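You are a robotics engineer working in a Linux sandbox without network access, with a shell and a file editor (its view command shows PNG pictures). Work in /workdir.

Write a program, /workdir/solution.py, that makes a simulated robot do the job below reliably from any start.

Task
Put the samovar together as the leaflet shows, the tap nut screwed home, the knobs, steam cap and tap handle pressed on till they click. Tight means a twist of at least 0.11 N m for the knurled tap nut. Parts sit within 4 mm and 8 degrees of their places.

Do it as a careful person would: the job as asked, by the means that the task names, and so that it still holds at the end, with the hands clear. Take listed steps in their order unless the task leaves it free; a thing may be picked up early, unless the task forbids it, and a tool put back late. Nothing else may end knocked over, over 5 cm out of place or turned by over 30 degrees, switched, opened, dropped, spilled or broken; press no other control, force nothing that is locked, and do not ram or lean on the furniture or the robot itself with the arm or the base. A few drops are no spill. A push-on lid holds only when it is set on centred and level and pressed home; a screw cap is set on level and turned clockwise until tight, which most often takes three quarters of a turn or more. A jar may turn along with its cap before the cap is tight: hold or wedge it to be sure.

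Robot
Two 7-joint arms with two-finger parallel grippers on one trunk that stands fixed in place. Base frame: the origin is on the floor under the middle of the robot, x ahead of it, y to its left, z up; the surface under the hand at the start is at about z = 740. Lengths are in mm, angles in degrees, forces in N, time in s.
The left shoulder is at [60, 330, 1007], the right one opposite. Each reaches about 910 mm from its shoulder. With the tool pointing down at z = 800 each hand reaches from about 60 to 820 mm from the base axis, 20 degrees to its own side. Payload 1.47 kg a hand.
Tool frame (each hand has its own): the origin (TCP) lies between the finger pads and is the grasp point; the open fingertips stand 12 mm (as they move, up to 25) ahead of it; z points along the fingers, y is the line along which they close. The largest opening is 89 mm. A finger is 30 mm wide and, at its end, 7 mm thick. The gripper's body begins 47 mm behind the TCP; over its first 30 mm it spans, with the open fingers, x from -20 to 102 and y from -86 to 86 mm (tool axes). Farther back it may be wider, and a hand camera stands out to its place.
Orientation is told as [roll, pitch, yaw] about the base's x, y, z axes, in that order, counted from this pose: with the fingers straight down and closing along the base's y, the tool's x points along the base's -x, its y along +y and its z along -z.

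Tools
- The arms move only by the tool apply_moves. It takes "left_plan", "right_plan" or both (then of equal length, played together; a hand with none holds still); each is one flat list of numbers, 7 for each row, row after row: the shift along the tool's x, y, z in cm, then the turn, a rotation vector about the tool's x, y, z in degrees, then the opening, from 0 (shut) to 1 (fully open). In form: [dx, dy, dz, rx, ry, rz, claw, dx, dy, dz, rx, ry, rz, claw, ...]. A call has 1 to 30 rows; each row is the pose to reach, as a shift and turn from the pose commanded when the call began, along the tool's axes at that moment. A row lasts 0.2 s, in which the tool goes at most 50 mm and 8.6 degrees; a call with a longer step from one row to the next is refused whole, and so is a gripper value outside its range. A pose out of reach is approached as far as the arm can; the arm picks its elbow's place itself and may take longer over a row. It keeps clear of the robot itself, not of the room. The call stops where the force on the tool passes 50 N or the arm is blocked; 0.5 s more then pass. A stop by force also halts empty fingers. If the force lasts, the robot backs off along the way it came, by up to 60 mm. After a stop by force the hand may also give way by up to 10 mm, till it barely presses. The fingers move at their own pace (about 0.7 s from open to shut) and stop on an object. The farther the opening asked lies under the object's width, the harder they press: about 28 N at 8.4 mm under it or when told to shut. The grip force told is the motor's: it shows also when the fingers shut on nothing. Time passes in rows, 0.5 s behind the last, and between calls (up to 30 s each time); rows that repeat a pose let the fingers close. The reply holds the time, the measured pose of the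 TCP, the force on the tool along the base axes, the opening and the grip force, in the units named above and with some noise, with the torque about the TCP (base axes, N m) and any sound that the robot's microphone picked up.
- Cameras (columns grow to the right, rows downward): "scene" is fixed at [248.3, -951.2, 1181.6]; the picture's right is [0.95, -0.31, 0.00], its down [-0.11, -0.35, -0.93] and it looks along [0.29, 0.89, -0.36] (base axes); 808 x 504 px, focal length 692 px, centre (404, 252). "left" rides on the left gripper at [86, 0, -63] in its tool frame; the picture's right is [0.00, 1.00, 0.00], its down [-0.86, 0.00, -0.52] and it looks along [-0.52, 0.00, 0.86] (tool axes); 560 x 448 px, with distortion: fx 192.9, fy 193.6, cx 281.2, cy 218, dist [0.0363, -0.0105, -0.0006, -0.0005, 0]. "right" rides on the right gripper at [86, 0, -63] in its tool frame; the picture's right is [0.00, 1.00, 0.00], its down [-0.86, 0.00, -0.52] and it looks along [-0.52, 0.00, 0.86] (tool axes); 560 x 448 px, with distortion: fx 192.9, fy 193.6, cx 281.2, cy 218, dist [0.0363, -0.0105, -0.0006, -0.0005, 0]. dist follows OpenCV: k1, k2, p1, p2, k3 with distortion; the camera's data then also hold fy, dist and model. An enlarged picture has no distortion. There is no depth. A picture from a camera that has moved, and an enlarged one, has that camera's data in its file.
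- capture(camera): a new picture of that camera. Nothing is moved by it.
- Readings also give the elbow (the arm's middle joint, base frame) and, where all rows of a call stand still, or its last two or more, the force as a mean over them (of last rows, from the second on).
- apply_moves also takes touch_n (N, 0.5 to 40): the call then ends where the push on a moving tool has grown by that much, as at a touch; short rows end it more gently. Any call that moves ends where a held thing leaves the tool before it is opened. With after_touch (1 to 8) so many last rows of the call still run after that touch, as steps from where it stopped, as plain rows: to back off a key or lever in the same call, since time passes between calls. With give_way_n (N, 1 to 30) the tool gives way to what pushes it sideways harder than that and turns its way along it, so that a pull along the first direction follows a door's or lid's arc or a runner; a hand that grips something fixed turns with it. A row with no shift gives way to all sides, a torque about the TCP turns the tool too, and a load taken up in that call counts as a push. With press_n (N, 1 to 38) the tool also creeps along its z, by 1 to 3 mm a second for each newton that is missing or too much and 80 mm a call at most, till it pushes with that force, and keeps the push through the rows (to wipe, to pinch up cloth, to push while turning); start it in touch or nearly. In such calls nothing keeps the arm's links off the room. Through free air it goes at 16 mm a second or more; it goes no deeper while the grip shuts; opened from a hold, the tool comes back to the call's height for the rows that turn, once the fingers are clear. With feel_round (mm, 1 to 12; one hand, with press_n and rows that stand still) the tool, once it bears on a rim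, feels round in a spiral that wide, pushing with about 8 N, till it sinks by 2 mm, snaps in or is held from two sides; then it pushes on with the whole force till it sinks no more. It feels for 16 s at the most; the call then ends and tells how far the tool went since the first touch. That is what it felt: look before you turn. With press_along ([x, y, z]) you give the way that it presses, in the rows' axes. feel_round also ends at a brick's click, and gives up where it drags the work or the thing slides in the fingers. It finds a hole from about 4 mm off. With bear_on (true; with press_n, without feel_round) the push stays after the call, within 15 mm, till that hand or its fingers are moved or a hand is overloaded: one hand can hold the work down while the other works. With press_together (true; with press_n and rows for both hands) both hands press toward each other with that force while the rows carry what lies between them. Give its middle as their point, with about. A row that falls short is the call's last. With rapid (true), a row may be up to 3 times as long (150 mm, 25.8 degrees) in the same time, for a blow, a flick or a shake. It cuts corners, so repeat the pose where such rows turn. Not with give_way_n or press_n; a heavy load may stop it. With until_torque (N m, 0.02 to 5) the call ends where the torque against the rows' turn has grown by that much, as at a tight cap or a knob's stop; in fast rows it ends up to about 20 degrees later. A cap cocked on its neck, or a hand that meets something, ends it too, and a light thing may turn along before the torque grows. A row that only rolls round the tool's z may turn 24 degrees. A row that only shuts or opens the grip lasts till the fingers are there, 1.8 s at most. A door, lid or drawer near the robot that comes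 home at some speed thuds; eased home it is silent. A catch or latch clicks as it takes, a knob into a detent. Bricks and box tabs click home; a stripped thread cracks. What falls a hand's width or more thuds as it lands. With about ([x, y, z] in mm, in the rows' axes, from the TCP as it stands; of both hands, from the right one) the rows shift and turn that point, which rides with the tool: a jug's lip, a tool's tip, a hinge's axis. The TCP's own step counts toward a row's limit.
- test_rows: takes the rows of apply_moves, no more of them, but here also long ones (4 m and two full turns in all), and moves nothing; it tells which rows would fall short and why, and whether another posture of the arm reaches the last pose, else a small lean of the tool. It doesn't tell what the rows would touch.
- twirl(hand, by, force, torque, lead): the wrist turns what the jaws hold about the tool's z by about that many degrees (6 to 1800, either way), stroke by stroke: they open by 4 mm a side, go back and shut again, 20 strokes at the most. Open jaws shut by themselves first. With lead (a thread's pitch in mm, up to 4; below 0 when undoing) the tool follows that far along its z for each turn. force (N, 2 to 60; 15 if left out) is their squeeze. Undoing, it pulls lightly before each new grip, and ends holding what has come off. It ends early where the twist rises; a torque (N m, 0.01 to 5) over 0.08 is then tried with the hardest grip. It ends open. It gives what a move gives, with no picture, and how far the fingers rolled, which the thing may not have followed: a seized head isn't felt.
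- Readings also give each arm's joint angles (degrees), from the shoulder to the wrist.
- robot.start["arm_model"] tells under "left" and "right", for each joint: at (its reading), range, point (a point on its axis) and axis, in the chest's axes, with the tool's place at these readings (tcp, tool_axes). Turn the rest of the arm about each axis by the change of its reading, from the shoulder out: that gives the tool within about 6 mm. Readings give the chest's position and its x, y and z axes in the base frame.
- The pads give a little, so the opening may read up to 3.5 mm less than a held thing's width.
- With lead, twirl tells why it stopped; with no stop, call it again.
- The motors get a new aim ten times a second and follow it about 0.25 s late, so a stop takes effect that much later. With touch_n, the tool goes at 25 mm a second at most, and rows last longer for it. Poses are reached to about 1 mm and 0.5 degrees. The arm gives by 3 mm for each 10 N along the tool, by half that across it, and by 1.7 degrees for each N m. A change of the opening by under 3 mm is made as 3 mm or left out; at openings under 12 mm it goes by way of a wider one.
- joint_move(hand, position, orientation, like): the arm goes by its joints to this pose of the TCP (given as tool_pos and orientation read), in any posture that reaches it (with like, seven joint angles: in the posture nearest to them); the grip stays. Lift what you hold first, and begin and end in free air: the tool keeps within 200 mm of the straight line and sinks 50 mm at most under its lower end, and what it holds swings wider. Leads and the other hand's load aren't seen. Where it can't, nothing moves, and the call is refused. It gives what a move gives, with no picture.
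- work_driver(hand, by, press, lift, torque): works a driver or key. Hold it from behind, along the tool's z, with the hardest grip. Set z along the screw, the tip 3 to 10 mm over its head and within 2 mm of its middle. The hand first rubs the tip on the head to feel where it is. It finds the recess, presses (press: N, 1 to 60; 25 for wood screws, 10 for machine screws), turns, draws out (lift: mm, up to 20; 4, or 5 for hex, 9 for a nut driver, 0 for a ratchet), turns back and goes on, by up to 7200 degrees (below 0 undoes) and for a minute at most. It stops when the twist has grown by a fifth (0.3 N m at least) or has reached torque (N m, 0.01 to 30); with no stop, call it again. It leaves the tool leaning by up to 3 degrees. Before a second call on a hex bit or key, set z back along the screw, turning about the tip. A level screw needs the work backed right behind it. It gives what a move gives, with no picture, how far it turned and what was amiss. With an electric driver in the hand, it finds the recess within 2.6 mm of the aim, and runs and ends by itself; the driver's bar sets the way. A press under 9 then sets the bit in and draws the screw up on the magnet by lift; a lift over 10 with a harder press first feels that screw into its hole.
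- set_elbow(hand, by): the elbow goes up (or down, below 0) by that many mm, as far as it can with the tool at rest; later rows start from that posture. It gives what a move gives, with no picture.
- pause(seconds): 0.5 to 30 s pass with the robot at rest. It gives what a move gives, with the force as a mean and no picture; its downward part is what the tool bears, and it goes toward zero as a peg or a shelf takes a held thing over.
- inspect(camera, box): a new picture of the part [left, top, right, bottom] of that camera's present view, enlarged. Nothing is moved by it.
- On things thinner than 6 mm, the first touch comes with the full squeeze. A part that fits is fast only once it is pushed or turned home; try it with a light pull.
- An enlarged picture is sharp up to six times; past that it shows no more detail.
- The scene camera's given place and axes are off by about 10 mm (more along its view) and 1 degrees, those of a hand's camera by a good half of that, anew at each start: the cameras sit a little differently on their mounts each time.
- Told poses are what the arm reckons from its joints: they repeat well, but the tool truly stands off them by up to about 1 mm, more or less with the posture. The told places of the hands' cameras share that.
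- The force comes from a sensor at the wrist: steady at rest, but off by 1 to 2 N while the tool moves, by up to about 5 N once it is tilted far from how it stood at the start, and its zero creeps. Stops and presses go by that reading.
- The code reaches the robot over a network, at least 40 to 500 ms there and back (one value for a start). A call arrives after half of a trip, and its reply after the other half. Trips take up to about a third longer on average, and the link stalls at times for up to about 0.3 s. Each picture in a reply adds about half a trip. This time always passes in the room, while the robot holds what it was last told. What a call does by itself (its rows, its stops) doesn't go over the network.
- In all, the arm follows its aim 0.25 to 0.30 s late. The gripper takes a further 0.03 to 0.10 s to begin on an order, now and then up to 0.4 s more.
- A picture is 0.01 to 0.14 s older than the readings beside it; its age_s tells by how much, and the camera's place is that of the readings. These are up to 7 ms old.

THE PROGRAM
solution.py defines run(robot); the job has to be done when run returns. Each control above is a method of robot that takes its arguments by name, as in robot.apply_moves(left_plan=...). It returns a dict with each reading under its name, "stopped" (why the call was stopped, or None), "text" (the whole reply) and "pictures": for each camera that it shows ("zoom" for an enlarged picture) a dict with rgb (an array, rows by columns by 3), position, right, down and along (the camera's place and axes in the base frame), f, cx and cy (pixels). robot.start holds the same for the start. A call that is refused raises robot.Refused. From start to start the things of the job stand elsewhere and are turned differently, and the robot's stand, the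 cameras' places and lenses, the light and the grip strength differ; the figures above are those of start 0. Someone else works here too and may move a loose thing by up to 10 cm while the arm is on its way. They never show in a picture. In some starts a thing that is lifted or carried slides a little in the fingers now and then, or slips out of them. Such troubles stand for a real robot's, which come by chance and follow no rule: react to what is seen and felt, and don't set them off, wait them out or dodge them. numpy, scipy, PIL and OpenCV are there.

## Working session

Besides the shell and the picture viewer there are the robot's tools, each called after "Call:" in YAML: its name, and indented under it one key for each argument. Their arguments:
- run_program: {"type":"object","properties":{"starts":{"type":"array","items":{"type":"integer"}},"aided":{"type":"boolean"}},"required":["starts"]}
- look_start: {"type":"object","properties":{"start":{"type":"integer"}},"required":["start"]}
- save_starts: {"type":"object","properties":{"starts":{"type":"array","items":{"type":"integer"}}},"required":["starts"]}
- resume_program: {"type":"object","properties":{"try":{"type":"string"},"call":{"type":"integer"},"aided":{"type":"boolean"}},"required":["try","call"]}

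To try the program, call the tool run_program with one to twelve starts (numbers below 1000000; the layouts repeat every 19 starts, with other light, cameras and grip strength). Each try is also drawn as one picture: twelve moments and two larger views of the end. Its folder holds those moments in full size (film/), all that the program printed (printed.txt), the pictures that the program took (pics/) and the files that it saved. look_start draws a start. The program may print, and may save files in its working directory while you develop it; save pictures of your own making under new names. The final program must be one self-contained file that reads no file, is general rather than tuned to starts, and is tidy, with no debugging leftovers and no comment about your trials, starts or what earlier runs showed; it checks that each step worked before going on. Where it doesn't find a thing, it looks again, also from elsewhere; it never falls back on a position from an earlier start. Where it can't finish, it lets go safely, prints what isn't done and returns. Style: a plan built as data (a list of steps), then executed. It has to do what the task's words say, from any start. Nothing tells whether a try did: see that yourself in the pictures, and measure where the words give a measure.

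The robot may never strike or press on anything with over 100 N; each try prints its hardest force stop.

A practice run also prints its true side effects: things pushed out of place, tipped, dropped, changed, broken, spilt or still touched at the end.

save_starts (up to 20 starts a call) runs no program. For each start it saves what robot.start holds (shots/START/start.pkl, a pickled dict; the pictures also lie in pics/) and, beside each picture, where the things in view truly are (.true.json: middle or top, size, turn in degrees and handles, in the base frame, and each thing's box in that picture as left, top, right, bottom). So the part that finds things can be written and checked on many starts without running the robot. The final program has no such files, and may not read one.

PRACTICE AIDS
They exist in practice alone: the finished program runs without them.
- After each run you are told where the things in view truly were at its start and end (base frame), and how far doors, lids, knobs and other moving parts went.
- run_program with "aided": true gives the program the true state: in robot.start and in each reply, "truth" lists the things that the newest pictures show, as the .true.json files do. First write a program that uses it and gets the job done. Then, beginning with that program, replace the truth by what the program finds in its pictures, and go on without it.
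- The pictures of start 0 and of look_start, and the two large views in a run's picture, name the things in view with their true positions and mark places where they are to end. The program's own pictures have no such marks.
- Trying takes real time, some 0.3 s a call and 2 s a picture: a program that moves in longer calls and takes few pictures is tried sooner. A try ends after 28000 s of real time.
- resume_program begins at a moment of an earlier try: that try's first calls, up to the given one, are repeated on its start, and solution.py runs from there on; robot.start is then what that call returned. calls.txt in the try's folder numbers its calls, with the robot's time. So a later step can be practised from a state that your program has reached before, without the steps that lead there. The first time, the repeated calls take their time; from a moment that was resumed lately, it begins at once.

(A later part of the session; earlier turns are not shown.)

```bash
cd /workdir && cat src/e_hand.py src/f_plan.py src/g_bench.py
```

```text
# ---------------------------------------------------------------- the hands

FINGERS_DOWN = np.diag([-1.0, 1.0, -1.0])
ROW_MM, ROW_DEGREES, MOST_ROWS = 42.0, 8.2, 26
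WRIST_BACK, WRIST_OFFSET, ARM_SPAN, WRIST_LIMIT = 247.0, 76.0, (150.0, 636.0), 165.0


class Trouble(Exception):
    """Something did not go as planned."""


class Hand:
    def __init__(self, robot, side):
        self.robot, self.side = robot, side
        self.sign = 1 if side == "left" else -1
        self.reply = robot.start
        self.shoulder = np.add(robot.start["chest position"], robot.start["arm_model"][side]["point"][0])
        self.lens = robot.start["pictures"][side]
        self.mount = Mount(inverse(self.tool) @ told_camera(self.lens))
        self.opening = FULL_OPENING
        self.held = self.hold = self.gap = None
        self.clicks = 0

    def reading(self, name):
        return np.array(self.reply[f"{self.side}_{name}"], float)

    @property
    def tool(self):
        roll, pitch, yaw = self.reading("orientation")
        return pose(self.reading("tool_pos"), turn(EZ, yaw) @ turn(EY, pitch) @ turn(EX, roll) @ FINGERS_DOWN)

    @property
    def width(self):
        return float(self.reading("gripper_width"))

    @property
    def force(self):
        return self.reading("contact_force")

    @property
    def twist(self):
        return self.reading("wrist_torque")[2]

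    def outward(self, tool):
        away = tool[:3, 3] - self.shoulder
        return unit(away - tool[:3, 2] * (away @ tool[:3, 2]))

    def wrist_angle(self, tool):
        """About where the last joint stands at that pose, counted about the tool's z."""
        return -heading(self.outward(tool) @ tool[:3, :3])

    def wrist(self, tool):
        return tool[:3, 3] - WRIST_BACK * tool[:3, 2] - WRIST_OFFSET * self.outward(tool)

    def strain(self, tool):
        """0 for a pose that the arm takes with ease, rising to infinity out of its reach."""
        span, angle = np.linalg.norm(self.wrist(tool) - self.shoulder), abs(self.wrist_angle(tool))
        if span > ARM_SPAN[1] or angle > WRIST_LIMIT:
            return np.inf
        straight = 40 - angle_between(tool[:3, 2], tool[:3, 3] - self.shoulder)
        return (max(0, span - ARM_SPAN[1] + 25) / 10 + max(0, ARM_SPAN[0] - span) / 10
                + max(0, angle - 135) / 20 + max(0, straight) / 3)

    def note(self, reply):
        self.reply = reply
        self.clicks += any(line.startswith("heard") and ("snap" in line or "click" in line)
                           for line in reply["text"].splitlines())
        if self.held:
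            self.held.frame = self.tool @ self.hold
            if self.width < min(self.gap / 2, 5.0):
                lost, self.held = self.held, None
                lost.astray = True
                raise Trouble(f"the {lost.name} slipped out of the fingers")
        return reply["stopped"]

    def rows(self, tools):
        back = inverse(self.tool)
        return [float(value) for tool in tools for value in (
            *(back @ tool)[:3, 3] / 10, *rotvec((back @ tool)[:3, :3]), self.opening / FULL_OPENING)]

    def play(self, tools, **options):
        return self.note(self.robot.apply_moves(**{f"{self.side}_plan": self.rows(tools)}, **options))

    def move(self, *waypoints, rest=2, pace=1.0, **options):
        """Go through the waypoints in straight lines; tells why the move was stopped, if it was."""
        tools, last = [], self.tool
        for waypoint in waypoints:
            step = difference(waypoint, last)
            count = int(max(np.linalg.norm(step[:3]) / ROW_MM, np.linalg.norm(step[3:]) / ROW_DEGREES) / pace) + 1
            tools += [nudged(last, step * (k + 1) / count) for k in range(count)]
            last = waypoint
        while tools:
            turned = [np.linalg.norm(difference(tool, self.tool)[3:]) > 165 for tool in tools[:MOST_ROWS]]
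            count = turned.index(True) if any(turned) else len(turned)
            batch, tools = tools[:count], tools[count:]
            stopped = self.play(batch + batch[-1:] * (0 if tools else rest), **options)
            if stopped:
                return stopped
            if tools:
                tools.insert(0, batch[-1])
        return None

    def go(self, *waypoints, **options):
        """A move through free air."""
        for way in (waypoints, waypoints[-1:]):
            stopped = self.move(*way, **options)
            if stopped:
                raise Trouble(f"the {self.side} hand was {stopped}")
            if np.abs(difference(self.tool, way[-1])).max() < 3:
                return
        raise Trouble(f"the {self.side} hand fell short of its aim")

    def lower(self, depth, force):
        """Go down by that much at the most, till the hand or its load meets that force."""
        return self.move(shifted(self.tool, -depth * EZ), touch_n=force, pace=0.1, rest=0)

    def rise(self, height):
        self.move(shifted(self.tool, height * EZ), pace=0.4, rest=1)

    def open_to(self, opening):
        self.opening = float(np.clip(opening, 0, FULL_OPENING))
        self.play([self.tool])

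    def feel_round(self):
        self.play([self.tool] * 4, press_n=6.0, press_along=(-self.tool[2, :3]).tolist(), feel_round=3.5)

    def way_to(self, goal):
        """Poses from here to the goal, with the wrist turning the way that its range allows."""
        start = self.tool
        joint = -self.sign * self.reading("joint angles")[6]
        now = joint + wrapped(self.wrist_angle(start) - joint)
        lean = rotvec(swing(start[:3, 2], goal[:3, 2]))
        roll = heading(goal[:3, 0] @ turn(lean, 1.0) @ start[:3, :3])
        roll += 360 * round((self.wrist_angle(goal) - now - roll) / 360)
        shift = goal[:3, 3] - start[:3, 3]
        count = int(max(np.linalg.norm(shift[:2]) / 30, np.hypot(roll, np.linalg.norm(lean)) / (ROW_DEGREES - 0.2))) + 1
        return [pose(start[:3, 3] + s * shift, turn(lean, s) @ start[:3, :3] @ turn(EZ, s * roll))
                for s in np.linspace(0, 1, count + 1)]

    def picture(self, box):
        return self.robot.inspect(camera=self.side, box=[int(round(v)) for v in box])["pictures"]["zoom"]

    def look_round(self):
        """The camera's whole view ahead of the fingers, twice enlarged."""
        boxes = [(x, y, x + 288, y + 230) for x, y in product((0, 272), (0, 120))]
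        return View(stitched([self.picture(box) for box in boxes]), self.mount, self.width)

    def look_at(self, points, margin=8.0):
        """An enlarged view that holds the points."""
        seen = local(self.tool @ self.mount.told @ self.mount.error, points)
        seen[:, 2] = np.maximum(seen[:, 2], 30)
        size = np.array(self.lens["rgb"].shape[1::-1])
        pixels = np.clip([self.lens["cx"], self.lens["cy"]] + self.lens["f"] * seen[:, :2] / seen[:, 2:], 0, size)
        extent = np.ptp(pixels, axis=0) + 2 * margin * self.lens["f"] / seen[:, 2].mean()
        half = size / 2 * np.clip((extent / size).max(), 1 / 6, 1)
        middle = np.clip((pixels.min(0) + pixels.max(0)) / 2, half, size - half)
        return View(self.picture([*(middle - half), *(middle + half)]), self.mount, self.width)

    def viewpoint(self, point, distance, wrist, pitch=10.0, aside=0.0):
        """The pose from which the camera looks down on a point, with the wrist about at that angle."""
        for pull in range(0, 400, 20):
            rotation = turn(EZ, heading(point - self.shoulder) + 180 - wrist) @ turn(EY, pitch) @ FINGERS_DOWN
            eye = point - rotation @ (distance * unit(np.array([-0.35, 0, 1])) + aside * EY)
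            tool = pose(eye - rotation @ self.mount.told[:3, 3], rotation)
            tool = shifted(tool, pull * unit((self.shoulder - point) * [1, 1, 0]))
            if self.strain(tool) < 2:
                break
        return tool


# ---------------------------------------------------------------- the plan

ROUND = 15


@dataclass(frozen=True)
class Hold:
    """How a kind of part is gripped: across `width`, between the heights `low` and `high` on it.

    It looks the same after a turn by `symmetry`, and leans by `lies` when it rests on its tray.
    """
    width: float
    low: float
    high: float
    symmetry: int = ROUND
    lies: float = 0.0


HOLDS = {
    "drip bowl": Hold(58, 18, 27),
    "tap cone": Hold(10, 29, 46),
    "tap nut": Hold(27, 3, 12),
    "tap handle": Hold(6.2, 20, 34, symmetry=180, lies=103),
    "grip": Hold(18, 31, 31, lies=90),
    "fire tube": Hold(42, 115, 140),
    "basket": Hold(12.8, 65, 74),
    "lid": Hold(52, 18.5, 30, symmetry=360),
    "steam cap": Hold(17, 4, 10),
    "knob": Hold(20, 7, 20),
    "crown": Hold(76, 29, 42),
    "teapot": Hold(54, 59, 70, symmetry=360),
    "strainer": Hold(53, 38, 45),
    "teapot lid": Hold(16.5, 17, 29),
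}
RING_WIDTH = 31.8


@dataclass(frozen=True, eq=False)
class Step:
    """One part put in its place.

    seat is the part's place in the frame of the thing it goes `on`; `guide` is the thing that the
    camera aims by.  The part comes down from `hover` mm above its seat, after a level move from
    `slide` if something hangs over the seat.  A part that hides its seat is held `aside` for the
    look.  A part that has to be fastened rests `loose` mm above its seat until then.
    """
    part: str
    on: str
    seat: np.ndarray
    guide: str
    hover: float
    fasten: str = ""
    loose: float = 0.0
    slide: tuple = (0, 0, 0)
    aside: float = 0.0


ALONG_Y = turn(EX, -90)
PLAN = [
    Step("drip bowl", "body", pose(RING_AT + 5 * EZ), "body", 8, slide=(0, -24, 0)),
    Step("tap cone", "body", pose(TAP_AT + 66 * EZ), "body", 34),
    Step("tap nut", "body", pose(TAP_AT + 80 * EZ), "tap cone", 47, fasten="screw", loose=6),
    Step("tap handle", "body", pose(TAP_AT + 99 * EZ), "tap cone", 27, fasten="click", loose=1),
    Step("grip", "body", pose((-FORK_X, -31, FORK_Z), ALONG_Y), "body", 22),
    Step("grip", "body", pose((FORK_X, -31, FORK_Z), ALONG_Y), "body", 22),
    Step("fire tube", "body", pose(52 * EZ), "body", 20),
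    Step("basket", "fire tube", pose(78 * EZ), "fire tube", 76),
    Step("lid", "body", pose(144 * EZ), "body", 70, aside=95),
    Step("steam cap", "lid", pose((0, VENT_Y, BOSS_Z)), "lid", 21, fasten="click", loose=1),
    Step("knob", "lid", pose((-PIN_X, 0, BOSS_Z + 1)), "lid", 21, fasten="click", loose=1),
    Step("knob", "lid", pose((PIN_X, 0, BOSS_Z + 1)), "lid", 21, fasten="click", loose=1),
    Step("crown", "fire tube", pose(128 * EZ), "fire tube", 40),
    Step("teapot", "body", pose(212 * EZ), "crown", 20, aside=70),
    Step("strainer", "teapot", pose(34 * EZ), "teapot", 50),
    Step("teapot lid", "strainer", pose(38 * EZ), "strainer", 26),
]


# ---------------------------------------------------------------- the bench: what is where

FOUND, CONFIRMED = 0.42, 0.5
LARGE_PARTS = ("lid", "teapot", "fire tube", "crown")
SURVEY = ((130, 0, 340, 90), (50, 25, 320, -110), (-40, 20, 320, 110), (-125, 12, 320, -110))
WOOD = np.array([195.0, 152.0, 113.0])
LEAFLET_SLOPE, LEAFLET_DEPTH = 1.9, 140.0


def round_about(thing, rotations, axis=EZ):
    return [turn(thing.frame[:3, :3] @ axis, angle) for angle in rotations]


class Bench:
    """What the robot knows of the table, and how its hands get about over it."""

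    def __init__(self, robot):
        self.hands = [Hand(robot, "left"), Hand(robot, "right")]
        names = sorted(["body"] + [step.part for step in PLAN], key=lambda name: -SHAPES[name].radius)
        self.things = [Thing(name, SHAPES[name], seated=name == "body") for name in names]
        self.body = self.things[0]
        self.fittings = Thing("fittings", FITTINGS)
        self.trays = []
        self.fixtures = [rod(hand.shoulder - 280 * EZ, hand.shoulder + 60 * EZ, 75, PALE).skin(15.0)[0]
                         for hand in self.hands]
        self.bumps = []
        self.parked = set()

    def known(self, *but):
        return [thing for thing in (*self.things, self.fittings)
                if thing.frame is not None and not thing.astray and thing not in but]

    def seated(self, name):
        return next(thing for thing in self.things if thing.seated and thing.name == name)

    def move_samovar(self, motion):
        for thing in self.things:
            if thing.seated:
                thing.frame = motion @ thing.frame

    def floor(self, points):
        return TABLE_Z + TRAY_FLOOR * np.any([beyond_tray(tray, points) < 0 for tray in self.trays], axis=0)

    def ground(self, thing):
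        """Put a loose thing that was seen about at the height of the tray or table right on it."""
        if thing.lean < 2.5:
            thing.frame = turned(thing.frame, thing.centre, swing(thing.frame[:3, 2], EZ))
        height = (thing.cloud[:, 2] - self.floor(thing.centre)).min()
        if -3.5 < height < (2.0 if thing.lean < 2.5 else 0.0):
            thing.frame = shifted(thing.frame, -height * EZ)

    def cloud(self, *but):
        return np.vstack(self.fixtures + self.bumps + [thing.cloud for thing in self.known(*but)])

    def free_spots(self, thing, near):
        """Places with room for the thing, on the trays or on the table between them; best first."""
        spots = np.vstack([carry(tray, grid(110, 22)) for tray in (*self.trays, np.mean(self.trays, axis=0))])
        spots[:, 2] = self.floor(spots)
        room = KDTree(self.cloud(thing)[:, :2]).query(spots[:, :2])[0]
        need = max(38.0, np.linalg.norm((thing.cloud - thing.centre)[:, :2], axis=1).max() + 10)
        chosen = []
        for k in np.argsort(np.linalg.norm((spots - near)[:, :2], axis=1) / 8 - np.minimum(room, need + 15)):
            if room[k] > need and all(np.linalg.norm(spots[k] - spot) > 60 for spot in chosen):
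                chosen.append(spots[k])
        return chosen

    def nearest_hand(self, point):
        return min(self.hands, key=lambda hand: np.linalg.norm(hand.shoulder - point) + 60 * (hand in self.parked))

    def travel(self, hand, goal, margin=10.0):
        """Take the hand to the goal, once the other hand is out of the way."""
        for other in self.hands:
            if other is not hand:
                self.park(other)
        self.parked.discard(hand)
        self.cross(hand, goal, margin)

    def cross(self, hand, goal, margin):
        """Straight up and down at the ends, and no higher in between than needed."""
        boxes, cloud = hand_boxes(hand.width if hand.held else hand.opening), self.cloud(hand.held)
        if hand.held:
            load = carry(hand.hold, hand.held.shape.cloud)
            boxes = np.vstack([boxes, [[load.min(0), load.max(0)]]])
        way = hand.way_to(goal)
        heights = np.array([tool[2, 3] + needed_lift(tool, boxes, cloud, margin,
                                                     TABLE_Z + TRAY_RIM_Z + margin - lowest(tool, boxes))
                            for tool in way])
        heights = np.max([heights, np.r_[heights[1:], goal[2, 3]], np.r_[way[0][2, 3], heights[:-1]]], axis=0)
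        if not hand.held:
            heights = np.maximum(heights, [tool[2, 3] for tool in way])
        heights = np.minimum(np.maximum.accumulate(heights), np.maximum.accumulate(heights[::-1])[::-1])
        raised = [shifted(tool, (height - tool[2, 3]) * EZ) for tool, height in zip(way, heights)]
        hand.go(*raised[int(heights[0] < way[0][2, 3] + 1):], goal)

    def park(self, hand):
        if hand not in self.parked:
            wrist = np.clip(hand.wrist_angle(hand.tool), -120, 120)
            rotation = turn(EZ, hand.sign * 30 + 180 - wrist) @ FINGERS_DOWN
            self.cross(hand, pose(hand.shoulder + [270, hand.sign * 155, 70], rotation), 25.0)
            self.parked.add(hand)

    def visit(self, hand, point, *how):
        """Take the camera to a viewpoint of that point, or as near over it as there is room."""
        if not hand.held:
            hand.opening = FULL_OPENING
        tool = hand.viewpoint(point, *how)
        lift = needed_lift(tool, hand_boxes(FULL_OPENING), self.cloud(hand.held), 20.0, 0.0)
        self.travel(hand, shifted(tool, lift * EZ), 20.0)

    def round_trip(self, hand, point, distance):
        """Visit three viewpoints round the point, yielding at each."""
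        for wrist in np.array([110, 0, -110]) * (1 if hand.wrist_angle(hand.tool) > 0 else -1):
            self.visit(hand, point, distance, wrist)
            yield

    def find_tray(self, hand):
        for ahead, aside in ((390, -30), (500, -30), (300, 60)):
            near = np.r_[hand.shoulder[:2] + [ahead, hand.sign * aside], TABLE_Z]
            self.visit(hand, near, 420, hand.sign * 135)
            middle, _ = tray_region(View(hand.picture((0, 0, 560, 448)), hand.mount, hand.width), near)
            if middle is not None:
                return np.r_[middle, TABLE_Z]
        raise Trouble(f"no tray is to be seen on the {hand.side}")

    def survey(self, hand):
        """Look at this hand's tray from all round; find its camera's true place, and the things."""
        middle, views = self.find_tray(hand), []
        for wrist, pitch, distance, aside in SURVEY:
            self.visit(hand, middle, distance, hand.sign * wrist, pitch, hand.sign * aside)
            views.append(hand.look_round())
        tray = fit_tray(views, middle[:2])
        if tray is None:
            raise Trouble(f"the tray on the {hand.side} could not be measured")
        self.trays.append(tray)
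        ground = carry(tray, grid(200, 4))
        beyond = beyond_tray(tray, ground)
        self.fixtures.append(ground[np.abs(beyond + 3) < 3] + TRAY_RIM_Z * EZ)
        wood = np.vstack([view.sample(view.rgb, view.pixels(ground[(beyond > 10) & view.sees(ground, ())])[None])[0]
                          for view in views])
        hand.mount.balance = WOOD / np.median(wood, axis=0)
        if hand.sign < 0:
            self.fittings.frame = tray @ pose(FITTINGS_AT)
            self.find_leaflet(tray, views)
        found = [thing for thing in self.things[1:] if (thing.name in LARGE_PARTS) == (hand.sign > 0)
                 and self.locate(thing, views, tray[:3, 3], 240, usual=True)]
        standing = [thing for thing in found if thing.lean < 5]
        for thing in standing:
            thing.frame[2, 3] = self.floor(thing.centre)
        fit(standing, views, [3, 3, 0.1, 0.1, 0.1, 3], self.known(), reaches=(2.5, 1.5, 1, 1), mount=hand.mount)
        for thing in found:
            if thing not in standing:
                fit([thing], views, LYING, self.known(thing))
            self.ground(thing)

    def find_leaflet(self, tray, views):
        """Keep clear of the leaflet, which leans away from the pale edge beyond the tray."""
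        ground = carry(tray, grid(360, 6) + [525, 0, 0])
        seen = np.array([view.sees(ground, ()) for view in views])
        pale = np.array([view.colour_distance(ground, PALE) == 0 for view in views])
        paper = ((pale | ~seen).all(0) & seen.any(0)).reshape(121, 121).astype(np.uint8)
        count, patches, sizes, _ = cv2.connectedComponentsWithStats(paper)
        for k in range(1, count):
            rows, columns = np.nonzero(patches == k)
            if sizes[k, cv2.CC_STAT_AREA] > 60 and np.abs(columns[rows < 50] - 60).min(initial=60) < 25:
                depth = 6.0 * np.maximum.accumulate(patches == k).cumsum(0).ravel()
                self.fixtures.append((ground + np.outer(depth, LEAFLET_SLOPE * EZ))[(depth > 0) & (depth < LEAFLET_DEPTH)])

    def locate(self, thing, views, middle, half, usual):
        """Search the views for the thing, lying the usual way or any way; tells whether it is found."""
        tilts = [turn(EX, HOLDS[thing.name].lies if thing.name in HOLDS else 0)] if usual else resting_ways(thing.shape)
        others = [other for other in self.known(thing) if not (thing.seated and other.seated)]
        found = search(thing, views, tilts, middle, half, self.floor, others)
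        if found and found[0][0] > FOUND:
            thing.frame, thing.astray = found[0][1], False
            return True
        return False

    def find_body(self):
        """Find the body between the trays, and measure it in views that hold all of it."""
        body, between = self.body, np.mean([tray[:3, 3] for tray in self.trays], axis=0) + 60 * EX
        before, hand, views = body.frame, self.nearest_hand(between), []
        for _ in self.round_trip(hand, between + 80 * EZ, 330):
            views.append(hand.look_round())
            if len(views) > 1 and self.locate(body, views, between, 160, usual=True):
                self.ground(body)
                if before is not None:
                    motion, body.frame = body.frame @ inverse(before), before
                    self.move_samovar(motion)
                return
        raise Trouble("the samovar's body is not to be seen")

    def study(self, thing, hand):
        """Look at the thing closely from three sides; tells whether it is about where it was thought."""
        views = [hand.look_at(thing.cloud, 14.0)
                 for _ in self.round_trip(hand, thing.centre, 140 + thing.shape.radius)]
        seen = thing.at(thing.frame)
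        turns = [turn(axis, angle) for axis in (EX, EY, EZ) for angle in (-14, -7, 7, 14)]
        if settle(seen, views, ANY_WAY, self.known(thing), half=5.0, turns=[np.eye(3), *turns]) < CONFIRMED:
            return False
        thing.frame, thing.astray = seen.frame, False
        self.ground(thing)
        return True

    def look_for(self, thing):
        """Search for a thing that is not where it was: near there first, then over the trays and between."""
        places = [(tray[:3, 3], 240) for tray in self.trays[::1 if thing.name in LARGE_PARTS else -1]]
        places.insert(1, ((places[0][0] + places[1][0]) / 2, 240))
        if thing.frame is not None:
            places.insert(0, (np.r_[thing.centre[:2], TABLE_Z], 160))
        for middle, half in places:
            hand, views = self.nearest_hand(middle), []
            thing.astray = True
            for _ in self.round_trip(hand, middle, half + 120):
                views.append(hand.look_round())
            for usual in (True, False):
                if self.locate(thing, views, middle, half, usual) and self.study(thing, hand):
                    return
        thing.frame = None
        raise Trouble(f"the {thing.name} is not to be seen")
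```

```bash
cd /workdir && cat src/h_grasp.py src/i_job.py
```

```text
# ---------------------------------------------------------------- choosing a grasp

LARGEST_TURN = 95.0
LEANS = ((0, 0), (2, 10), (3.6, 18), (5, 25), (6.4, 32))
TURNING_LEANS = ((0, 35), (0, 60), (0.5, 33), (0.5, 62), (0.5, 38), (0.5, 57), (1, 45), (1, 20))


@dataclass
class Transfer:
    """A way to take a thing to a goal.  grasp is the tool's pose in the thing's frame."""
    cost: float
    hand: Hand
    grasp: np.ndarray
    width: float
    opening: float
    goal: np.ndarray


class Surroundings:
    """What stands round a place, and what it costs a hand to come straight down there."""

    def __init__(self, bench, thing, place, above=-np.inf):
        cloud = bench.cloud(thing)
        self.cloud = cloud[(np.linalg.norm(cloud[:, :2] - place[:2], axis=1) < 380) & (cloud[:, 2] > above)]
        self.floor, self.costs = bench.floor(place), {}

    def cost(self, hand, tool, opening, hover=20.0):
        key = hand, opening, tuple(np.rint(tool[:3].ravel() * 50))
        if key not in self.costs:
            strain = max(hand.strain(tool), hand.strain(shifted(tool, hover * EZ)))
            self.costs[key] = strain if strain == np.inf else strain + self.crowding(hand, tool, opening)
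        return self.costs[key]

    def crowding(self, hand, tool, opening):
        wrist = local(tool, hand.wrist(tool))
        boxes = np.vstack([hand_boxes(opening), [[wrist - 50, wrist + 50]]])
        if tool[2, 2] < -0.45 and lowest(tool, boxes) > self.floor - 0.5:
            for margin, penalty in ((12.0, 0), (6.0, 0.7), (3.0, 2), (1.0, 5)):
                if needed_lift(tool, boxes, self.cloud, margin, 0.0) <= 0:
                    return penalty + angle_between(tool[:3, 2], -EZ) / 30 + 12 * abs(tool[2, 1])
        return np.inf


def grasp_on(thing, azimuth, pitch, goal):
    """The tool's pose in the thing's frame and the width between the pads, or None if there's no hold."""
    hold, rotation = HOLDS[thing.name], turn(EZ, azimuth) @ turn(EY, pitch) @ FINGERS_DOWN
    if thing.lean < 45:
        if thing.name == "tap handle" and azimuth % 180:
            return None
        rim = np.sign(pitch) * min(8.0, abs(pitch) / 3) * (hold.high - hold.low < 13)
        low = hold.low + max(0.0, 14 - abs(rim)) * abs(np.sin(np.radians(pitch)))
        width, tips = hold.width, low * EZ + rim * rotation[:, 0]
    else:
        across, deep = (grid(14, 1) + [0, 14, 0]).T[:2]
        tips = (hold.low + hold.high) / 2 * EZ + np.c_[across, deep] @ rotation.T[[0, 2]]
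        inside_pad = np.minimum(np.minimum(15 - np.abs(across), deep), 7) - (np.abs(across) + deep) / 100
        for frame in (thing.frame, goal):
            corner = tips @ frame[2, :3] - 15.5 * abs(frame[2, :3] @ rotation[:, 0])
            inside_pad[corner < (thing.shape.cloud @ frame[2, :3]).min() + 0.6] = 0
        if inside_pad.max() < 1.5:
            return None
        width, tips = RING_WIDTH if thing.name == "tap handle" else hold.width, tips[inside_pad.argmax()]
    return pose(tips - tip_ahead(width) * rotation[:, 2], rotation), width


def best_put(there, hand, grasp, width, goals, wrist, hover):
    """The cheapest of the goals for a hand with that grasp, and its cost."""
    costs = [there.cost(hand, goal @ grasp, min(width + 10, FULL_OPENING), hover) for goal in goals]
    costs = [cost if cost == np.inf else cost + abs(hand.wrist_angle(goal @ grasp) - wrist) / 150
             for cost, goal in zip(costs, goals)]
    return min(costs), goals[int(np.argmin(costs))]


def round_goal(bench, thing, goal):
    return Surroundings(bench, thing, thing.at(goal).centre, thing.at(goal).cloud[:, 2].min() + 4)


def plan_transfer(bench, thing, goals, hover=20.0):
    """The cheapest way to take the thing from where it is to one of the goals, or None."""
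    if HOLDS[thing.name].symmetry == ROUND and thing.lean > 20:
        thing.frame = thing.frame @ pose(rotation=turn(EZ, heading(thing.frame[2, :3]) - 90))
    goals = goals()
    here, there = Surroundings(bench, thing, thing.centre), round_goal(bench, thing, goals[0])
    upright, best = thing.lean < 45, None
    leans = LEANS if upright or abs(thing.at(goals[0]).lean - thing.lean) < 30 else TURNING_LEANS
    azimuths = range(0, 360, ROUND) if upright else heading(thing.frame[2, :3]) + np.array([0, 180])
    for (rank, lean), hand in product(leans, bench.hands):
        rank += 0.5 * (hand in bench.parked)
        pitches = {side * ((0 if upright else thing.lean) + way * lean) for side in (-1, 1) for way in (-1, 1)}
        for pitch, azimuth in product(sorted(pitches), azimuths):
            limit = (best.cost if best else np.inf) - rank
            grasp, width = (limit > 0 and grasp_on(thing, azimuth, pitch, goals[0])) or (None, None)
            if grasp is None:
                continue
            tool = thing.frame @ grasp
            cost, opening = min((here.cost(hand, tool, opening) + penalty, opening) for opening, penalty in (
                (min(width + 22, FULL_OPENING), 0), (min(width + 10, FULL_OPENING), 1.5)))
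            if cost < limit:
                wrist = hand.wrist_angle(tool)
                put, goal = best_put(there, hand, grasp, width, goals, wrist, hover)
                cost += put + abs(wrist - hand.wrist_angle(hand.tool)) / 300
                if cost < limit:
                    best = Transfer(rank + cost, hand, grasp, width, opening, goal)
    return best


def seatings(thing, seat):
    """All poses in which the thing fills that seat."""
    flips = [pose()] + [pose(thing.shape.height * EZ, turn(EX, 180))] * (thing.name == "grip")
    return [seat @ flip @ pose(rotation=turn(EZ, angle))
            for flip in flips for angle in range(0, 360, HOLDS[thing.name].symmetry)]


def restings(thing, spot, raised=0.0):
    """Poses of the thing on a spot, turned all round, with its axis raised by up to that many degrees."""
    axis = unit(np.cross(thing.frame[:3, 2], EZ)) if thing.lean < 179 else thing.frame[:3, 0]
    tipped = thing.at(turned(thing.frame, thing.centre, turn(axis, min(raised, thing.lean))))
    frame = shifted(tipped.frame, spot - np.r_[tipped.centre[:2], tipped.cloud[:, 2].min()])
    return [turned(frame, spot, turn(EZ, yaw)) for yaw in range(0, 360, ROUND)]


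def plan_work(bench, thing, height, opening, sweep=0):
    """A hand, and its pose with the fingertips at that height on a seated part, free to turn clockwise."""
    tips = carry(thing.frame, height * EZ)
    there, best = Surroundings(bench, thing, tips, tips[2]), (np.inf, None, None)
    for (rank, lean), hand, side in product(LEANS, bench.hands, (-1, 1)):
        for azimuth in range(0, 360, 10) if rank < best[0] else ():
            slant = turn(EY, side * lean) @ FINGERS_DOWN
            grasp = pose(6 * np.sin(np.radians(lean)) * EZ - tip_ahead(opening) * slant[:, 2], slant)
            tools = [pose(tips, bench.body.frame[:3, :3] @ turn(EZ, azimuth - angle)) @ grasp
                     for angle in range(0, sweep + 1, 10)]
            cost = (rank + np.mean([there.cost(hand, tool, opening) for tool in tools]) + 2 * (hand in bench.parked)
                    + abs(hand.wrist_angle(tools[0]) - hand.wrist_angle(hand.tool)) / (300 + 10 * sweep))
            if cost < best[0]:
                best = cost, hand, tools[0]
    if best[1] is None:
        raise Trouble(f"no hand can work on the {thing.name}")
    return best[1:]


# ---------------------------------------------------------------- doing the steps

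SEATED_MM, SEATED_DEGREES = 2.0, 5.0
IN_THE_FINGERS = [1.5, 1.5, 0.3, 1.5, 1.5, 2.0]
ON_THE_SAMOVAR = [2.0, 2.0, 0.3, 0.1, 0.1, 0.5]


def levelled(thing):
    """Turn a round thing's frame about its own axis till its x is level."""
    if HOLDS[thing.name].symmetry == 15 and thing.lean > 30:
        up = thing.frame[2, :3]
        thing.frame = thing.frame @ pose(rotation=turn(EZ, heading(up) - 90))


class Assembly:
    def __init__(self, robot):
        self.bench = Bench(robot)

    def prepare(self):
        bench = self.bench
        for hand in bench.hands[::-1]:
            bench.survey(hand)
        bench.find_body(bench.hands[0])

    def seat_of(self, step):
        return self.bench.seated(step.on).frame @ step.seat

    def nearest_hand(self, point):
        return min(self.bench.hands, key=lambda hand: np.linalg.norm(hand.shoulder - point))

    def choose(self, thing, goal):
        levelled(thing)
        pitches = ranked(90, (0, -10, 10)) if thing.name == "grip" else ranked(0, (0, 10, 18, 25, 32))
        ways = [plan_transfer(self.bench, hand, thing, goal, pitches) for hand in self.bench.hands
                if np.linalg.norm(hand.shoulder - thing.centre) < 760]
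        return min(filter(None, ways), key=lambda way: way.cost, default=None)

    def pick(self, thing, way):
        bench, hand = self.bench, way.hand
        hand.opening = way.opening
        tool = thing.frame @ way.grasp
        clear = carry(thing.frame, thing.shape.cloud)[:, 2].max() + 14 - lowest(tool, hand_boxes(way.opening))
        bench.travel(hand, shifted(tool, clear * EZ), 15.0)
        view = hand.look_at(carry(thing.frame, thing.shape.cloud), 14.0)
        before = thing.frame
        if settle(thing, [view], [3, 3, 0.2, 0.2, 0.2, 3] if thing.lean < 5 else [3, 3, 0.4, 1, 1, 4],
                  bench.known(thing), half=6.0) < FOUND:
            bench.look_for(thing, hand)
            raise Trouble(f"the {thing.name} had moved")
        if HOLDS[thing.name].symmetry == 15:
            thing.frame = pose(thing.frame[:3, 3], swing(before[:3, 2], thing.frame[:3, 2]) @ before[:3, :3])
        tool = thing.frame @ way.grasp
        hand.go(shifted(tool, (clear - 8) * EZ), rest=1)
        hand.go(tool, touch_n=8.0, rest=1)
        hand.open_to(0)
        if abs(hand.width - way.width + 1.5) > 3.5:
            hand.open_to(way.opening)
            raise Trouble(f"the fingers missed the {thing.name}")
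        hold = inverse(hand.tool) @ thing.frame
        hand.held, hand.hold = thing, shifted(hold, -carry(hold, thing.shape.centre)[1] * EY)
        hand.rise(15, rest=1)

    def see_held(self, hand, view):
        thing = hand.held
        thing.frame = view.tool @ hand.hold
        score = settle(thing, [view], IN_THE_FINGERS, self.bench.known(thing), half=3.0, axes=view.tool[:3, :1].T)
        if score > 0.35:
            hand.hold = inverse(view.tool) @ thing.frame
        thing.frame = view.tool @ hand.hold

    def see_guide(self, step, views):
        guide = self.bench.seated(step.guide)
        before = guide.frame
        if settle(guide, views, ON_THE_SAMOVAR, self.bench.known(guide), half=3.0) < 0.3:
            guide.frame = before
        return guide.frame @ inverse(before)

    def aim(self, step, way):
        """The held part's goal, centred on the guide where the two share an axis."""
        seat, guide = self.seat_of(step) @ way.twist, self.bench.seated(step.guide)
        if step.guide in ("body", "lid"):
            return seat
        return shifted(seat, (carry(guide.frame, guide.shape.height * EZ) - seat[:3, 3]) * [1, 1, 0])

    def bring(self, step, way):
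        bench, hand, thing = self.bench, way.hand, way.hand.held
        slide = bench.seated(step.on).frame[:3, :3] @ step.slide
        over = shifted(self.aim(step, way), step.hover * EZ) @ inverse(hand.hold)
        if step.aside:
            aside = over[:3, 1] * step.aside * np.sign(over[:3, 1] @ (hand.tool - over)[:3, 3])
            bench.travel(hand, shifted(over, aside))
            guide = bench.seated(step.guide)
            self.see_guide(step, [hand.look_at(carry(guide.frame, guide.shape.lathes[0].corners(20.0)))])
            hand.go(shifted(self.aim(step, way), step.hover * EZ) @ inverse(hand.hold))
        else:
            bench.travel(hand, shifted(over, slide))
        for _ in range(3):
            goal = self.aim(step, way)
            points = [carry(frame, thing.shape.cloud) for frame in (thing.frame, goal)]
            view = hand.look_at(np.vstack(points), 40.0 if thing.name == "fire tube" else 8.0)
            self.see_held(hand, view)
            if not step.aside:
                self.see_guide(step, [view])
            goal = shifted(self.aim(step, way), step.hover * EZ)
            if HOLDS[thing.name].symmetry == 15:
                goal = pose(goal[:3, 3], swing(thing.frame[:3, 2], goal[:3, 2]) @ thing.frame[:3, :3])
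            miss = difference(goal, thing.frame)
            if np.linalg.norm(miss[:2]) < 0.35 and np.linalg.norm(miss[3:]) < 1.0:
                break
            hand.go(goal @ inverse(thing.frame) @ hand.tool)

    def proud(self, step, way):
        """How far the held part stands above its seat."""
        return way.hand.held.centre[2] - carry(self.seat_of(step), way.hand.held.shape.centre)[2]

    def lower(self, step, way):
        hand = way.hand
        hand.move(shifted(hand.tool, -(self.proud(step, way) + 2.5) * EZ), touch_n=3.0, pace=0.1, rest=0)

    def let_go(self, hand, spare=10.0):
        hand.held = None
        hand.open_to(hand.width + 2 + spare)
        hand.rise(30)

    def set(self, step, way):
        self.lower(step, way)
        if self.proud(step, way) > SEATED_MM:
            way.hand.press(8.0, feel_round=3.0)

    def click(self, step, way):
        self.lower(step, way)
        way.hand.press(36.0, rows=8)

    def screw(self, step, way):
        self.lower(step, way)

    def check(self, step, way, thing):
        view = way.hand.look_at(carry(thing.frame, thing.shape.cloud), 12.0)
        settle(thing, [view], [2, 2, 0.5, 1, 1, 2], self.bench.known(thing), half=3.0)

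    def free_spots(self, thing, near):
        bench = self.bench
        cloud = bench.cloud(thing)[::3, :2]
        spots = np.vstack([carry(tray, grid(100, 20)) for tray in bench.trays]) + TRAY_FLOOR * EZ
        room = np.array([np.linalg.norm(cloud - spot[:2], axis=1).min() for spot in spots])
        return spots[np.argsort(np.linalg.norm(spots - near, axis=1) / 10 - np.minimum(room, 50))]

    def stand_up(self, thing):
        bench, hand = self.bench, self.nearest_hand(thing.centre)
        levelled(thing)
        for spot in [np.r_[thing.centre[:2], bench.floor(thing.centre)], *self.free_spots(thing, thing.centre)[:6]]:
            way = plan_transfer(bench, hand, thing, pose(spot), ranked(56, (0, -6, 6)), within=15)
            if way:
                break
        else:
            raise Trouble(f"there is no room to stand the {thing.name} up")
        self.pick(thing, way)

    def do(self, step):
        bench = self.bench
        thing = next(thing for thing in bench.things if thing.name == step.part and not thing.seated)
        if thing.frame is None:
            bench.look_for(thing, bench.hands[thing.name in LARGE_PARTS])
        way = self.choose(thing, self.seat_of(step))
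        self.pick(thing, way)
        self.bring(step, way)
        getattr(self, step.fix)(step, way)
        self.let_go(way.hand)
        self.check(step, way, thing)
        thing.seated = True


def run(robot):
    assembly = Assembly(robot)
    assembly.prepare()
    for step in PLAN:
        assembly.do(step)
```

```bash
cd /workdir && cat build.py dev/debug.py dev/dv.py dev/replay.py dev/svtest.py dev/main.py dev/ed.py m.py; ls runs
```

```text
# build.py [clean] | [main.py [run_dir call]]
import sys,glob,pickle,base64,re
s=''.join(open(f).read() for f in sorted(glob.glob('/workdir/src/*.py'))); a=sys.argv[1:]
if a!=['clean']:
    s+=open('/workdir/dev/debug.py').read()
    if len(a)>1:
        st=pickle.load(open('/workdir/shots/0/start.pkl','rb'))
        for p in st['pictures'].values(): p['rgb']=p['rgb'].shape
        s+='STATE=%r,%r\n'%(base64.b64encode(open(f'/workdir/runs/{a[1]}/state{a[2]}.pkl','rb').read()),base64.b64encode(pickle.dumps(st)))
    if a: s+=open(a[0]).read()
compile(s,'solution.py','exec'); open('/workdir/solution.py','w').write(s)


# ======== development wrapper (not part of the final program)
import pickle, time, sys, base64, traceback
np.set_printoptions(suppress=True, precision=2, linewidth=200)
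class DBG: rec=[]; calls=0; t0=time.time(); f=None; n=0; truth=None; A=None; t=0
def log(*a):
    if DBG.f is None: DBG.f=open('log.txt','w')
    print(f'[{DBG.calls} {DBG.t:.0f}s r{time.time()-DBG.t0:.0f}]',*a,file=DBG.f,flush=True)
TN={'copper drip bowl':'drip bowl','tap cone':'tap cone','wooden handle grip':'grip','copper fire tube':'fire tube','charcoal basket':'basket','samovar lid':'lid','samovar crown':'crown','china teapot':'teapot','tea strainer':'strainer','china teapot lid':'teapot lid','knurled tap nut':'tap nut','tap handle':'tap handle','black lid knob':'knob','samovar body':'body'}
class Spy:
    def __init__(s,r): s.r=r; s.start=r.start; s.Refused=r.Refused
    def __getattr__(s,n):
        def f(**k):
            r=getattr(s.r,n)(**k); DBG.calls+=1; DBG.t=r.get('t',DBG.t)
            if r.get('truth'): DBG.truth=r['truth']
            DBG.rec.append((DBG.calls,n,k,{a:b for a,b in r.items() if a!='pictures'}))
            if n not in('inspect','capture'):
                h='left' if 'left_plan' in k or k.get('hand')=='left' else 'right'
                ex=[l for l in r['text'].split('\n') if not l.startswith(('left_','right_','chest','t:')) and 'joints allow' not in l]
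                o={a:(b if np.isscalar(b) else '.') for a,b in k.items() if not a.endswith('_plan')}
                if h+'_tool_pos' in r: log('   ',h[0],len(k.get(h+'_plan',[]))//7,o or '',r[h+'_tool_pos'],r[h+'_orientation'],'F',r[h+'_contact_force'],'Tz',r[h+'_wrist_torque'][2],'w',r[h+'_gripper_width'],r[h+'_grip_force'],'j7',r[h+'_joint angles'][6],'|'.join(ex))
                else: log('   ',n,'|'.join(ex))
            return r
        return f
def draw(view,things,gamma=.7):
    im=(255*(view.rgb/255.)**gamma).astype('u1')
    for t in things[0]:
        P,n,o=view.edges_of(t,things[1])
        for q,oo in zip(view.pixels(P),o): cv2.circle(im,(int(q[0]*16),int(q[1]*16)),14,(0,255,0) if oo else (255,0,255),-1,cv2.LINE_AA,4)
    return im
def terr(t):
    c=t.centre if t.name!='body' else carry(t.frame,[0,-54,75])
    L=[(c-q['centre'],q['tilt'],q['yaw']) for q in DBG.truth or [] if TN.get(q['name'])==t.name]
    return min(L,key=lambda e:np.linalg.norm(e[0]),default='')
_settle=settle
def settle(thing,views,spread,others=(),**k):
    b=thing.frame; s=_settle(thing,views,spread,others,**k); who=sys._getframe(1).f_code.co_name
    if who!='search':
        DBG.n+=1; name=f'o{DBG.calls:03d}_{DBG.n}_{who}_{thing.name.replace(" ","")}'
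        log('  see',who,thing.name,round(s,2),'moved',difference(thing.frame,b),'at',thing.frame[:3,3],'lean %.1f'%thing.lean,'err',terr(thing))
        cv2.imwrite(name+'.jpg',draw(views[-1],([thing],others))[...,::-1])
        v=views[-1]; pickle.dump(dict(png=cv2.imencode('.jpg',v.rgb,[1,97,cv2.IMWRITE_JPEG_SAMPLING_FACTOR,cv2.IMWRITE_JPEG_SAMPLING_FACTOR_444])[1],f=v.f,middle=v.middle,told=v.told,mount=vars(v.mount),opening=v.opening,name=thing.name,before=b,after=thing.frame,spread=spread,k=k,others=[(o.name,o.frame) for o in others],truth=DBG.truth),open(name+'.pk','wb'))
    return s
_search=search
def search(thing,*a):
    r=_search(thing,*a); log('  search',thing.name,np.array([x[0] for x in r[:4]]),*((r[0][1][:3,3],'lean %.0f'%thing.at(r[0][1]).lean,terr(thing.at(r[0][1]))) if r else ())); return r
_pt=plan_transfer
def plan_transfer(bench,hand,thing,*a,**k):
    w=_pt(bench,hand,thing,*a,**k); log('  plan',thing.name,hand.side,w and ('cost %.1f pitch %.0f open %.0f'%(w.cost,angle_between(w.grasp[:3,2],-EZ),w.opening))); return w
def snapshot(tag):
    b=DBG.A.bench
    S=dict(things=[(t.frame,t.seated) for t in b.things],bench={k:v for k,v in vars(b).items() if k not in('things','hands','body','parked')},parked=[h.side for h in b.parked],calls=DBG.calls,
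       hands=[dict(mount=vars(h.mount),opening=h.opening,hold=h.hold,held=b.things.index(h.held) if h.held else None,reply={k:v for k,v in h.reply.items() if k not in('pictures','truth')}) for h in b.hands])
    pickle.dump(S,open(f'state{DBG.calls}.pkl','wb')); log('== state',tag)
def restore(robot,path,start):
    S=pickle.loads(base64.b64decode(path)); st=pickle.loads(base64.b64decode(start))
    for p in st['pictures'].values(): p['rgb']=np.zeros(p['rgb'],'u1')
    robot.start=st; A=DBG.A=Assembly(robot); b=A.bench; DBG.calls=S['calls']
    for t,(f,s) in zip(b.things,S['things']): t.frame,t.seated=f,s
    vars(b).update(S['bench']); b.parked={h for h in b.hands if h.side in S['parked']}
    for h,d in zip(b.hands,S['hands']):
        vars(h.mount).update(d['mount']); h.opening=d['opening']; h.hold=d['hold']; h.held=None if d['held'] is None else b.things[d['held']]; h.reply=d['reply']
    return A
def _wrap(name):
    g=getattr(Assembly,name)
    def f(self,*a,**k):
        DBG.A=self
        if name=='do': snapshot(a[0].part); log('mounts',*[difference(h.mount.error,pose()) for h in self.bench.hands]) if a[0] is PLAN[0] else 0
        try: r=g(self,*a,**k)
        except Trouble as e: log('!! trouble in',name,e); raise
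        if name=='proud': log('  proud %.2f'%r)
        return r
    setattr(Assembly,name,f)
for _n in ('do','proud'): _wrap(_n)
_run=run
def run(robot):
    start=robot.start
    try: main(Spy(robot))
    except Exception: log(traceback.format_exc()); print(traceback.format_exc()[-900:])
    if DBG.A: snapshot('end')
    pickle.dump((start,DBG.rec),open('rec.pkl','wb'))
def main(robot): _run(robot)
import pickle,glob,sys,time,json
for _f in sorted(glob.glob('/workdir/src/*.py')): exec(compile(open(_f).read(),_f,'exec'))
np.set_printoptions(suppress=True,precision=2,linewidth=200)
_a=np.arctan2(.5171,.8559)
NOM=pose([86.2,0,-63.4],np.array([[0,1,0],[-np.cos(_a),0,-np.sin(_a)],[-np.sin(_a),0,np.cos(_a)]]).T)
def draw(view,things,S=1,gamma=.7):
    im=(255*(view.rgb/255.)**gamma).astype('u1'); im=cv2.resize(im,None,fx=S,fy=S,interpolation=cv2.INTER_CUBIC)
    for t in things:
        P,n,o=view.edges_of(t,things)
        for q,oo in zip((view.pixels(P)+.5)*S-.5,o): cv2.circle(im,(int(q[0]*16),int(q[1]*16)),14,(0,255,0) if oo else (255,0,255),-1,cv2.LINE_AA,4)
    return im
def sheet(ims,cols,out='/workdir/v/a.jpg',w=None):
    if w: ims=[cv2.resize(i,(w,int(i.shape[0]*w/i.shape[1])),interpolation=cv2.INTER_AREA) for i in ims]
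    H=max(i.shape[0] for i in ims); W=max(i.shape[1] for i in ims)
    A=np.zeros((H*((len(ims)+cols-1)//cols),W*cols,3),'u1')
    for k,i in enumerate(ims): A[k//cols*H:k//cols*H+i.shape[0],k%cols*W:k%cols*W+i.shape[1]]=i
    cv2.imwrite(out,A[...,::-1],[1,90])
NAMES={'copper drip bowl':'bowl','tap cone':'cone','wooden handle grip':'grip','copper fire tube':'tube','charcoal basket':'basket','samovar lid':'lid','samovar crown':'crown','china teapot':'teapot','tea strainer':'strainer','china teapot lid':'potlid','knurled tap nut':'nut','tap handle':'handle','black lid knob':'knob','samovar body':'body'}
TN={'copper drip bowl':'drip bowl','tap cone':'tap cone','wooden handle grip':'grip','copper fire tube':'fire tube','charcoal basket':'basket','samovar lid':'lid','samovar crown':'crown','china teapot':'teapot','tea strainer':'strainer','china teapot lid':'teapot lid','knurled tap nut':'tap nut','tap handle':'tap handle','black lid knob':'knob','samovar body':'body'}
def mkview(d):
    v=View.__new__(View); vars(v).update(d); v.mount=Mount(**d['mount'])
    if 'png' in d: v.rgb=cv2.imdecode(d['png'],1); v.size=np.array(v.rgb.shape[1::-1]); v.wobble=np.zeros(6)
    v.tones=cv2.GaussianBlur(5*(v.rgb+np.float32(10))**0.7,(0,0),0.9); v._edge_distances=v._colours=None; return v
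def loadsv(s):
    D=pickle.load(open(f'/tmp/sv{s}.pkl','rb')); D['views']=[[mkview(v) for v in vs] for vs in D['views']]
    D['things']=[Thing(n,SHAPES[n],f) for n,f in D['things'] if f is not None]; return D
def loadpk(f):
    d=pickle.load(open(f,'rb')); v=mkview(d); return v,Thing(d['name'],SHAPES[d['name']],d['after']),[Thing(n,SHAPES[n],f) for n,f in d['others']],d
def crop(v,c,half,things=(),W=200):
    S=3; im=draw(v,things,S); p=v.pixels(np.array(c,float))*S; h=half*v.scale(np.array(c,float))*S
    return cv2.warpAffine(im,np.array([[W/2/h,0,W/2-p[0]*W/2/h],[0,W/2/h,W/2-p[1]*W/2/h]]),(W,W))
exec(open('/workdir/dev/dv.py').read())
cv2.setNumThreads(1)
class Replay:
    Refused=ValueError
    def __init__(s,d):
        s.d=d; s.start,rec=pickle.load(open(d+'/rec.pkl','rb')); s.q=[]; last=None; s.truth={}
        fs=iter(sorted(glob.glob(d+'/pics/*_zoom.json')))
        for c,n,k,r in rec:
            for q in r.get('truth') or []: s.truth.setdefault((q['name'],tuple(np.round(np.array(q['centre'])/30))),q)
            if n=='inspect': s.q.append((last,next(fs)))
            else: last=r
        s.truth=list(s.truth.values()); s.i=0
    def apply_moves(s,**k): return {**s.q[min(s.i,len(s.q)-1)][0],'stopped':None}
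    def inspect(s,**k):
        f=s.q[s.i][1]; s.i+=1; p=json.load(open(f)); p['rgb']=cv2.imread(f[:-4]+'png')[...,::-1]; return {'pictures':{'zoom':p}}
def terr(t,truth):
    c=t.centre if t.name!='body' else carry(t.frame,[0,-54,75])
    L=[(c-q['centre'],q['tilt'],q['yaw']) for q in truth if TN.get(q['name'])==t.name]
    return min(L,key=lambda e:np.linalg.norm(e[0]),default=(np.zeros(3),0,0))
Hand.move=lambda self,*a,**k: self.note(self.robot.apply_moves())
exec(open('/workdir/dev/replay.py').read())
for s in sys.argv[1:]:
    R=Replay(f'/workdir/runs/013_start{s}'); A=Assembly(R); b=A.bench; V=[]; S={}
    _s=globals().setdefault('_s0',search)
    def search(thing,views,*a):
        r=_s(thing,views,*a); V.append(views); S[thing]=([x[0] for x in r],terr(thing.at(r[0][1]),R.truth)[0] if r else 0,views); return r
    t=time.time(); A.prepare(); print('==',s,'%.0fs'%(time.time()-t),*[difference(h.mount.error,pose()) for h in b.hands])
    for t in b.things:
        if t.frame is None: print('  MISSING',t.name,np.array(S[t][0][:3])); continue
        e=terr(t,R.truth); l=likeness(t,S[t][2],b.known(t))
        if np.linalg.norm(e[0][:2])>1.6 or abs(e[0][2])>2 or S[t][0][0]<.58: print('  ',t.name,np.array(S[t][0][:3]),S[t][1],'->%.2f'%l,e[0],'lean %.0f/%d'%(t.lean,e[1]))
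    for v in sum(V,[]): v._edge_distances=v._colours=None; v.tones=None
    pickle.dump(dict(trays=b.trays,things=[(t.name,t.frame) for t in b.things],views=[[{**vars(v),'mount':vars(v.mount)} for v in vs] for vs in (V[0],V[-2],V[-1])],truth=R.truth),open(f'/tmp/sv{s}.pkl','wb'))
def main(robot):
    A=DBG.A=Assembly(robot); b=A.bench; mids=[]
    for hand in b.hands[::-1]:
        middle=b.find_tray(hand); mids.append(middle)
        for wrist, pitch, distance, aside in SURVEY:
            b.travel(hand, hand.viewpoint(middle, distance, hand.sign * wrist, pitch, hand.sign * aside), 25.0)
            hand.look_round()
    between=np.mean(mids,0)
    for wrist in (110,20):
        b.travel(hand, hand.viewpoint(between + 80 * EZ, 320, wrist), 25.0)
        hand.look_at(between + grid(150, 150) + 50 * EZ)
def sub(p,a,b):
    p='/workdir/'+p; s=open(p).read(); assert s.count(a)==1,(p,a,s.count(a)); open(p,'w').write(s.replace(a,b))
def span(p,a,z,b):
    "replace from a up to (not including) z; z=None: to the end"
    p='/workdir/'+p; s=open(p).read(); assert s.count(a)==1,(p,a,s.count(a)); i=s.index(a); j=len(s) if z is None else s.index(z,i+1); open(p,'w').write(s[:i]+b+s[j:])
import sys
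from PIL import Image
# m.py out cols width files...
out,cols,w=sys.argv[1],int(sys.argv[2]),int(sys.argv[3]); fs=sys.argv[4:]
ims=[Image.open(f).convert('RGB') for f in fs]
ims=[i.resize((w,int(i.height*w/i.width)),Image.LANCZOS) for i in ims]
h=max(i.height for i in ims); rows=(len(ims)+cols-1)//cols
W=Image.new('RGB',(cols*w,rows*h))
for k,i in enumerate(ims): W.paste(i,(k%cols*w,k//cols*h))
W.save(out,quality=92)
002_start13
004_start18
005_start16
005_start18
006_start12
006_start18
007_start18
008_start18
009_start18
010_start18
011_start18
012_start18
013_start13
013_start19
013_start23
013_start27
013_start29
013_start33
```

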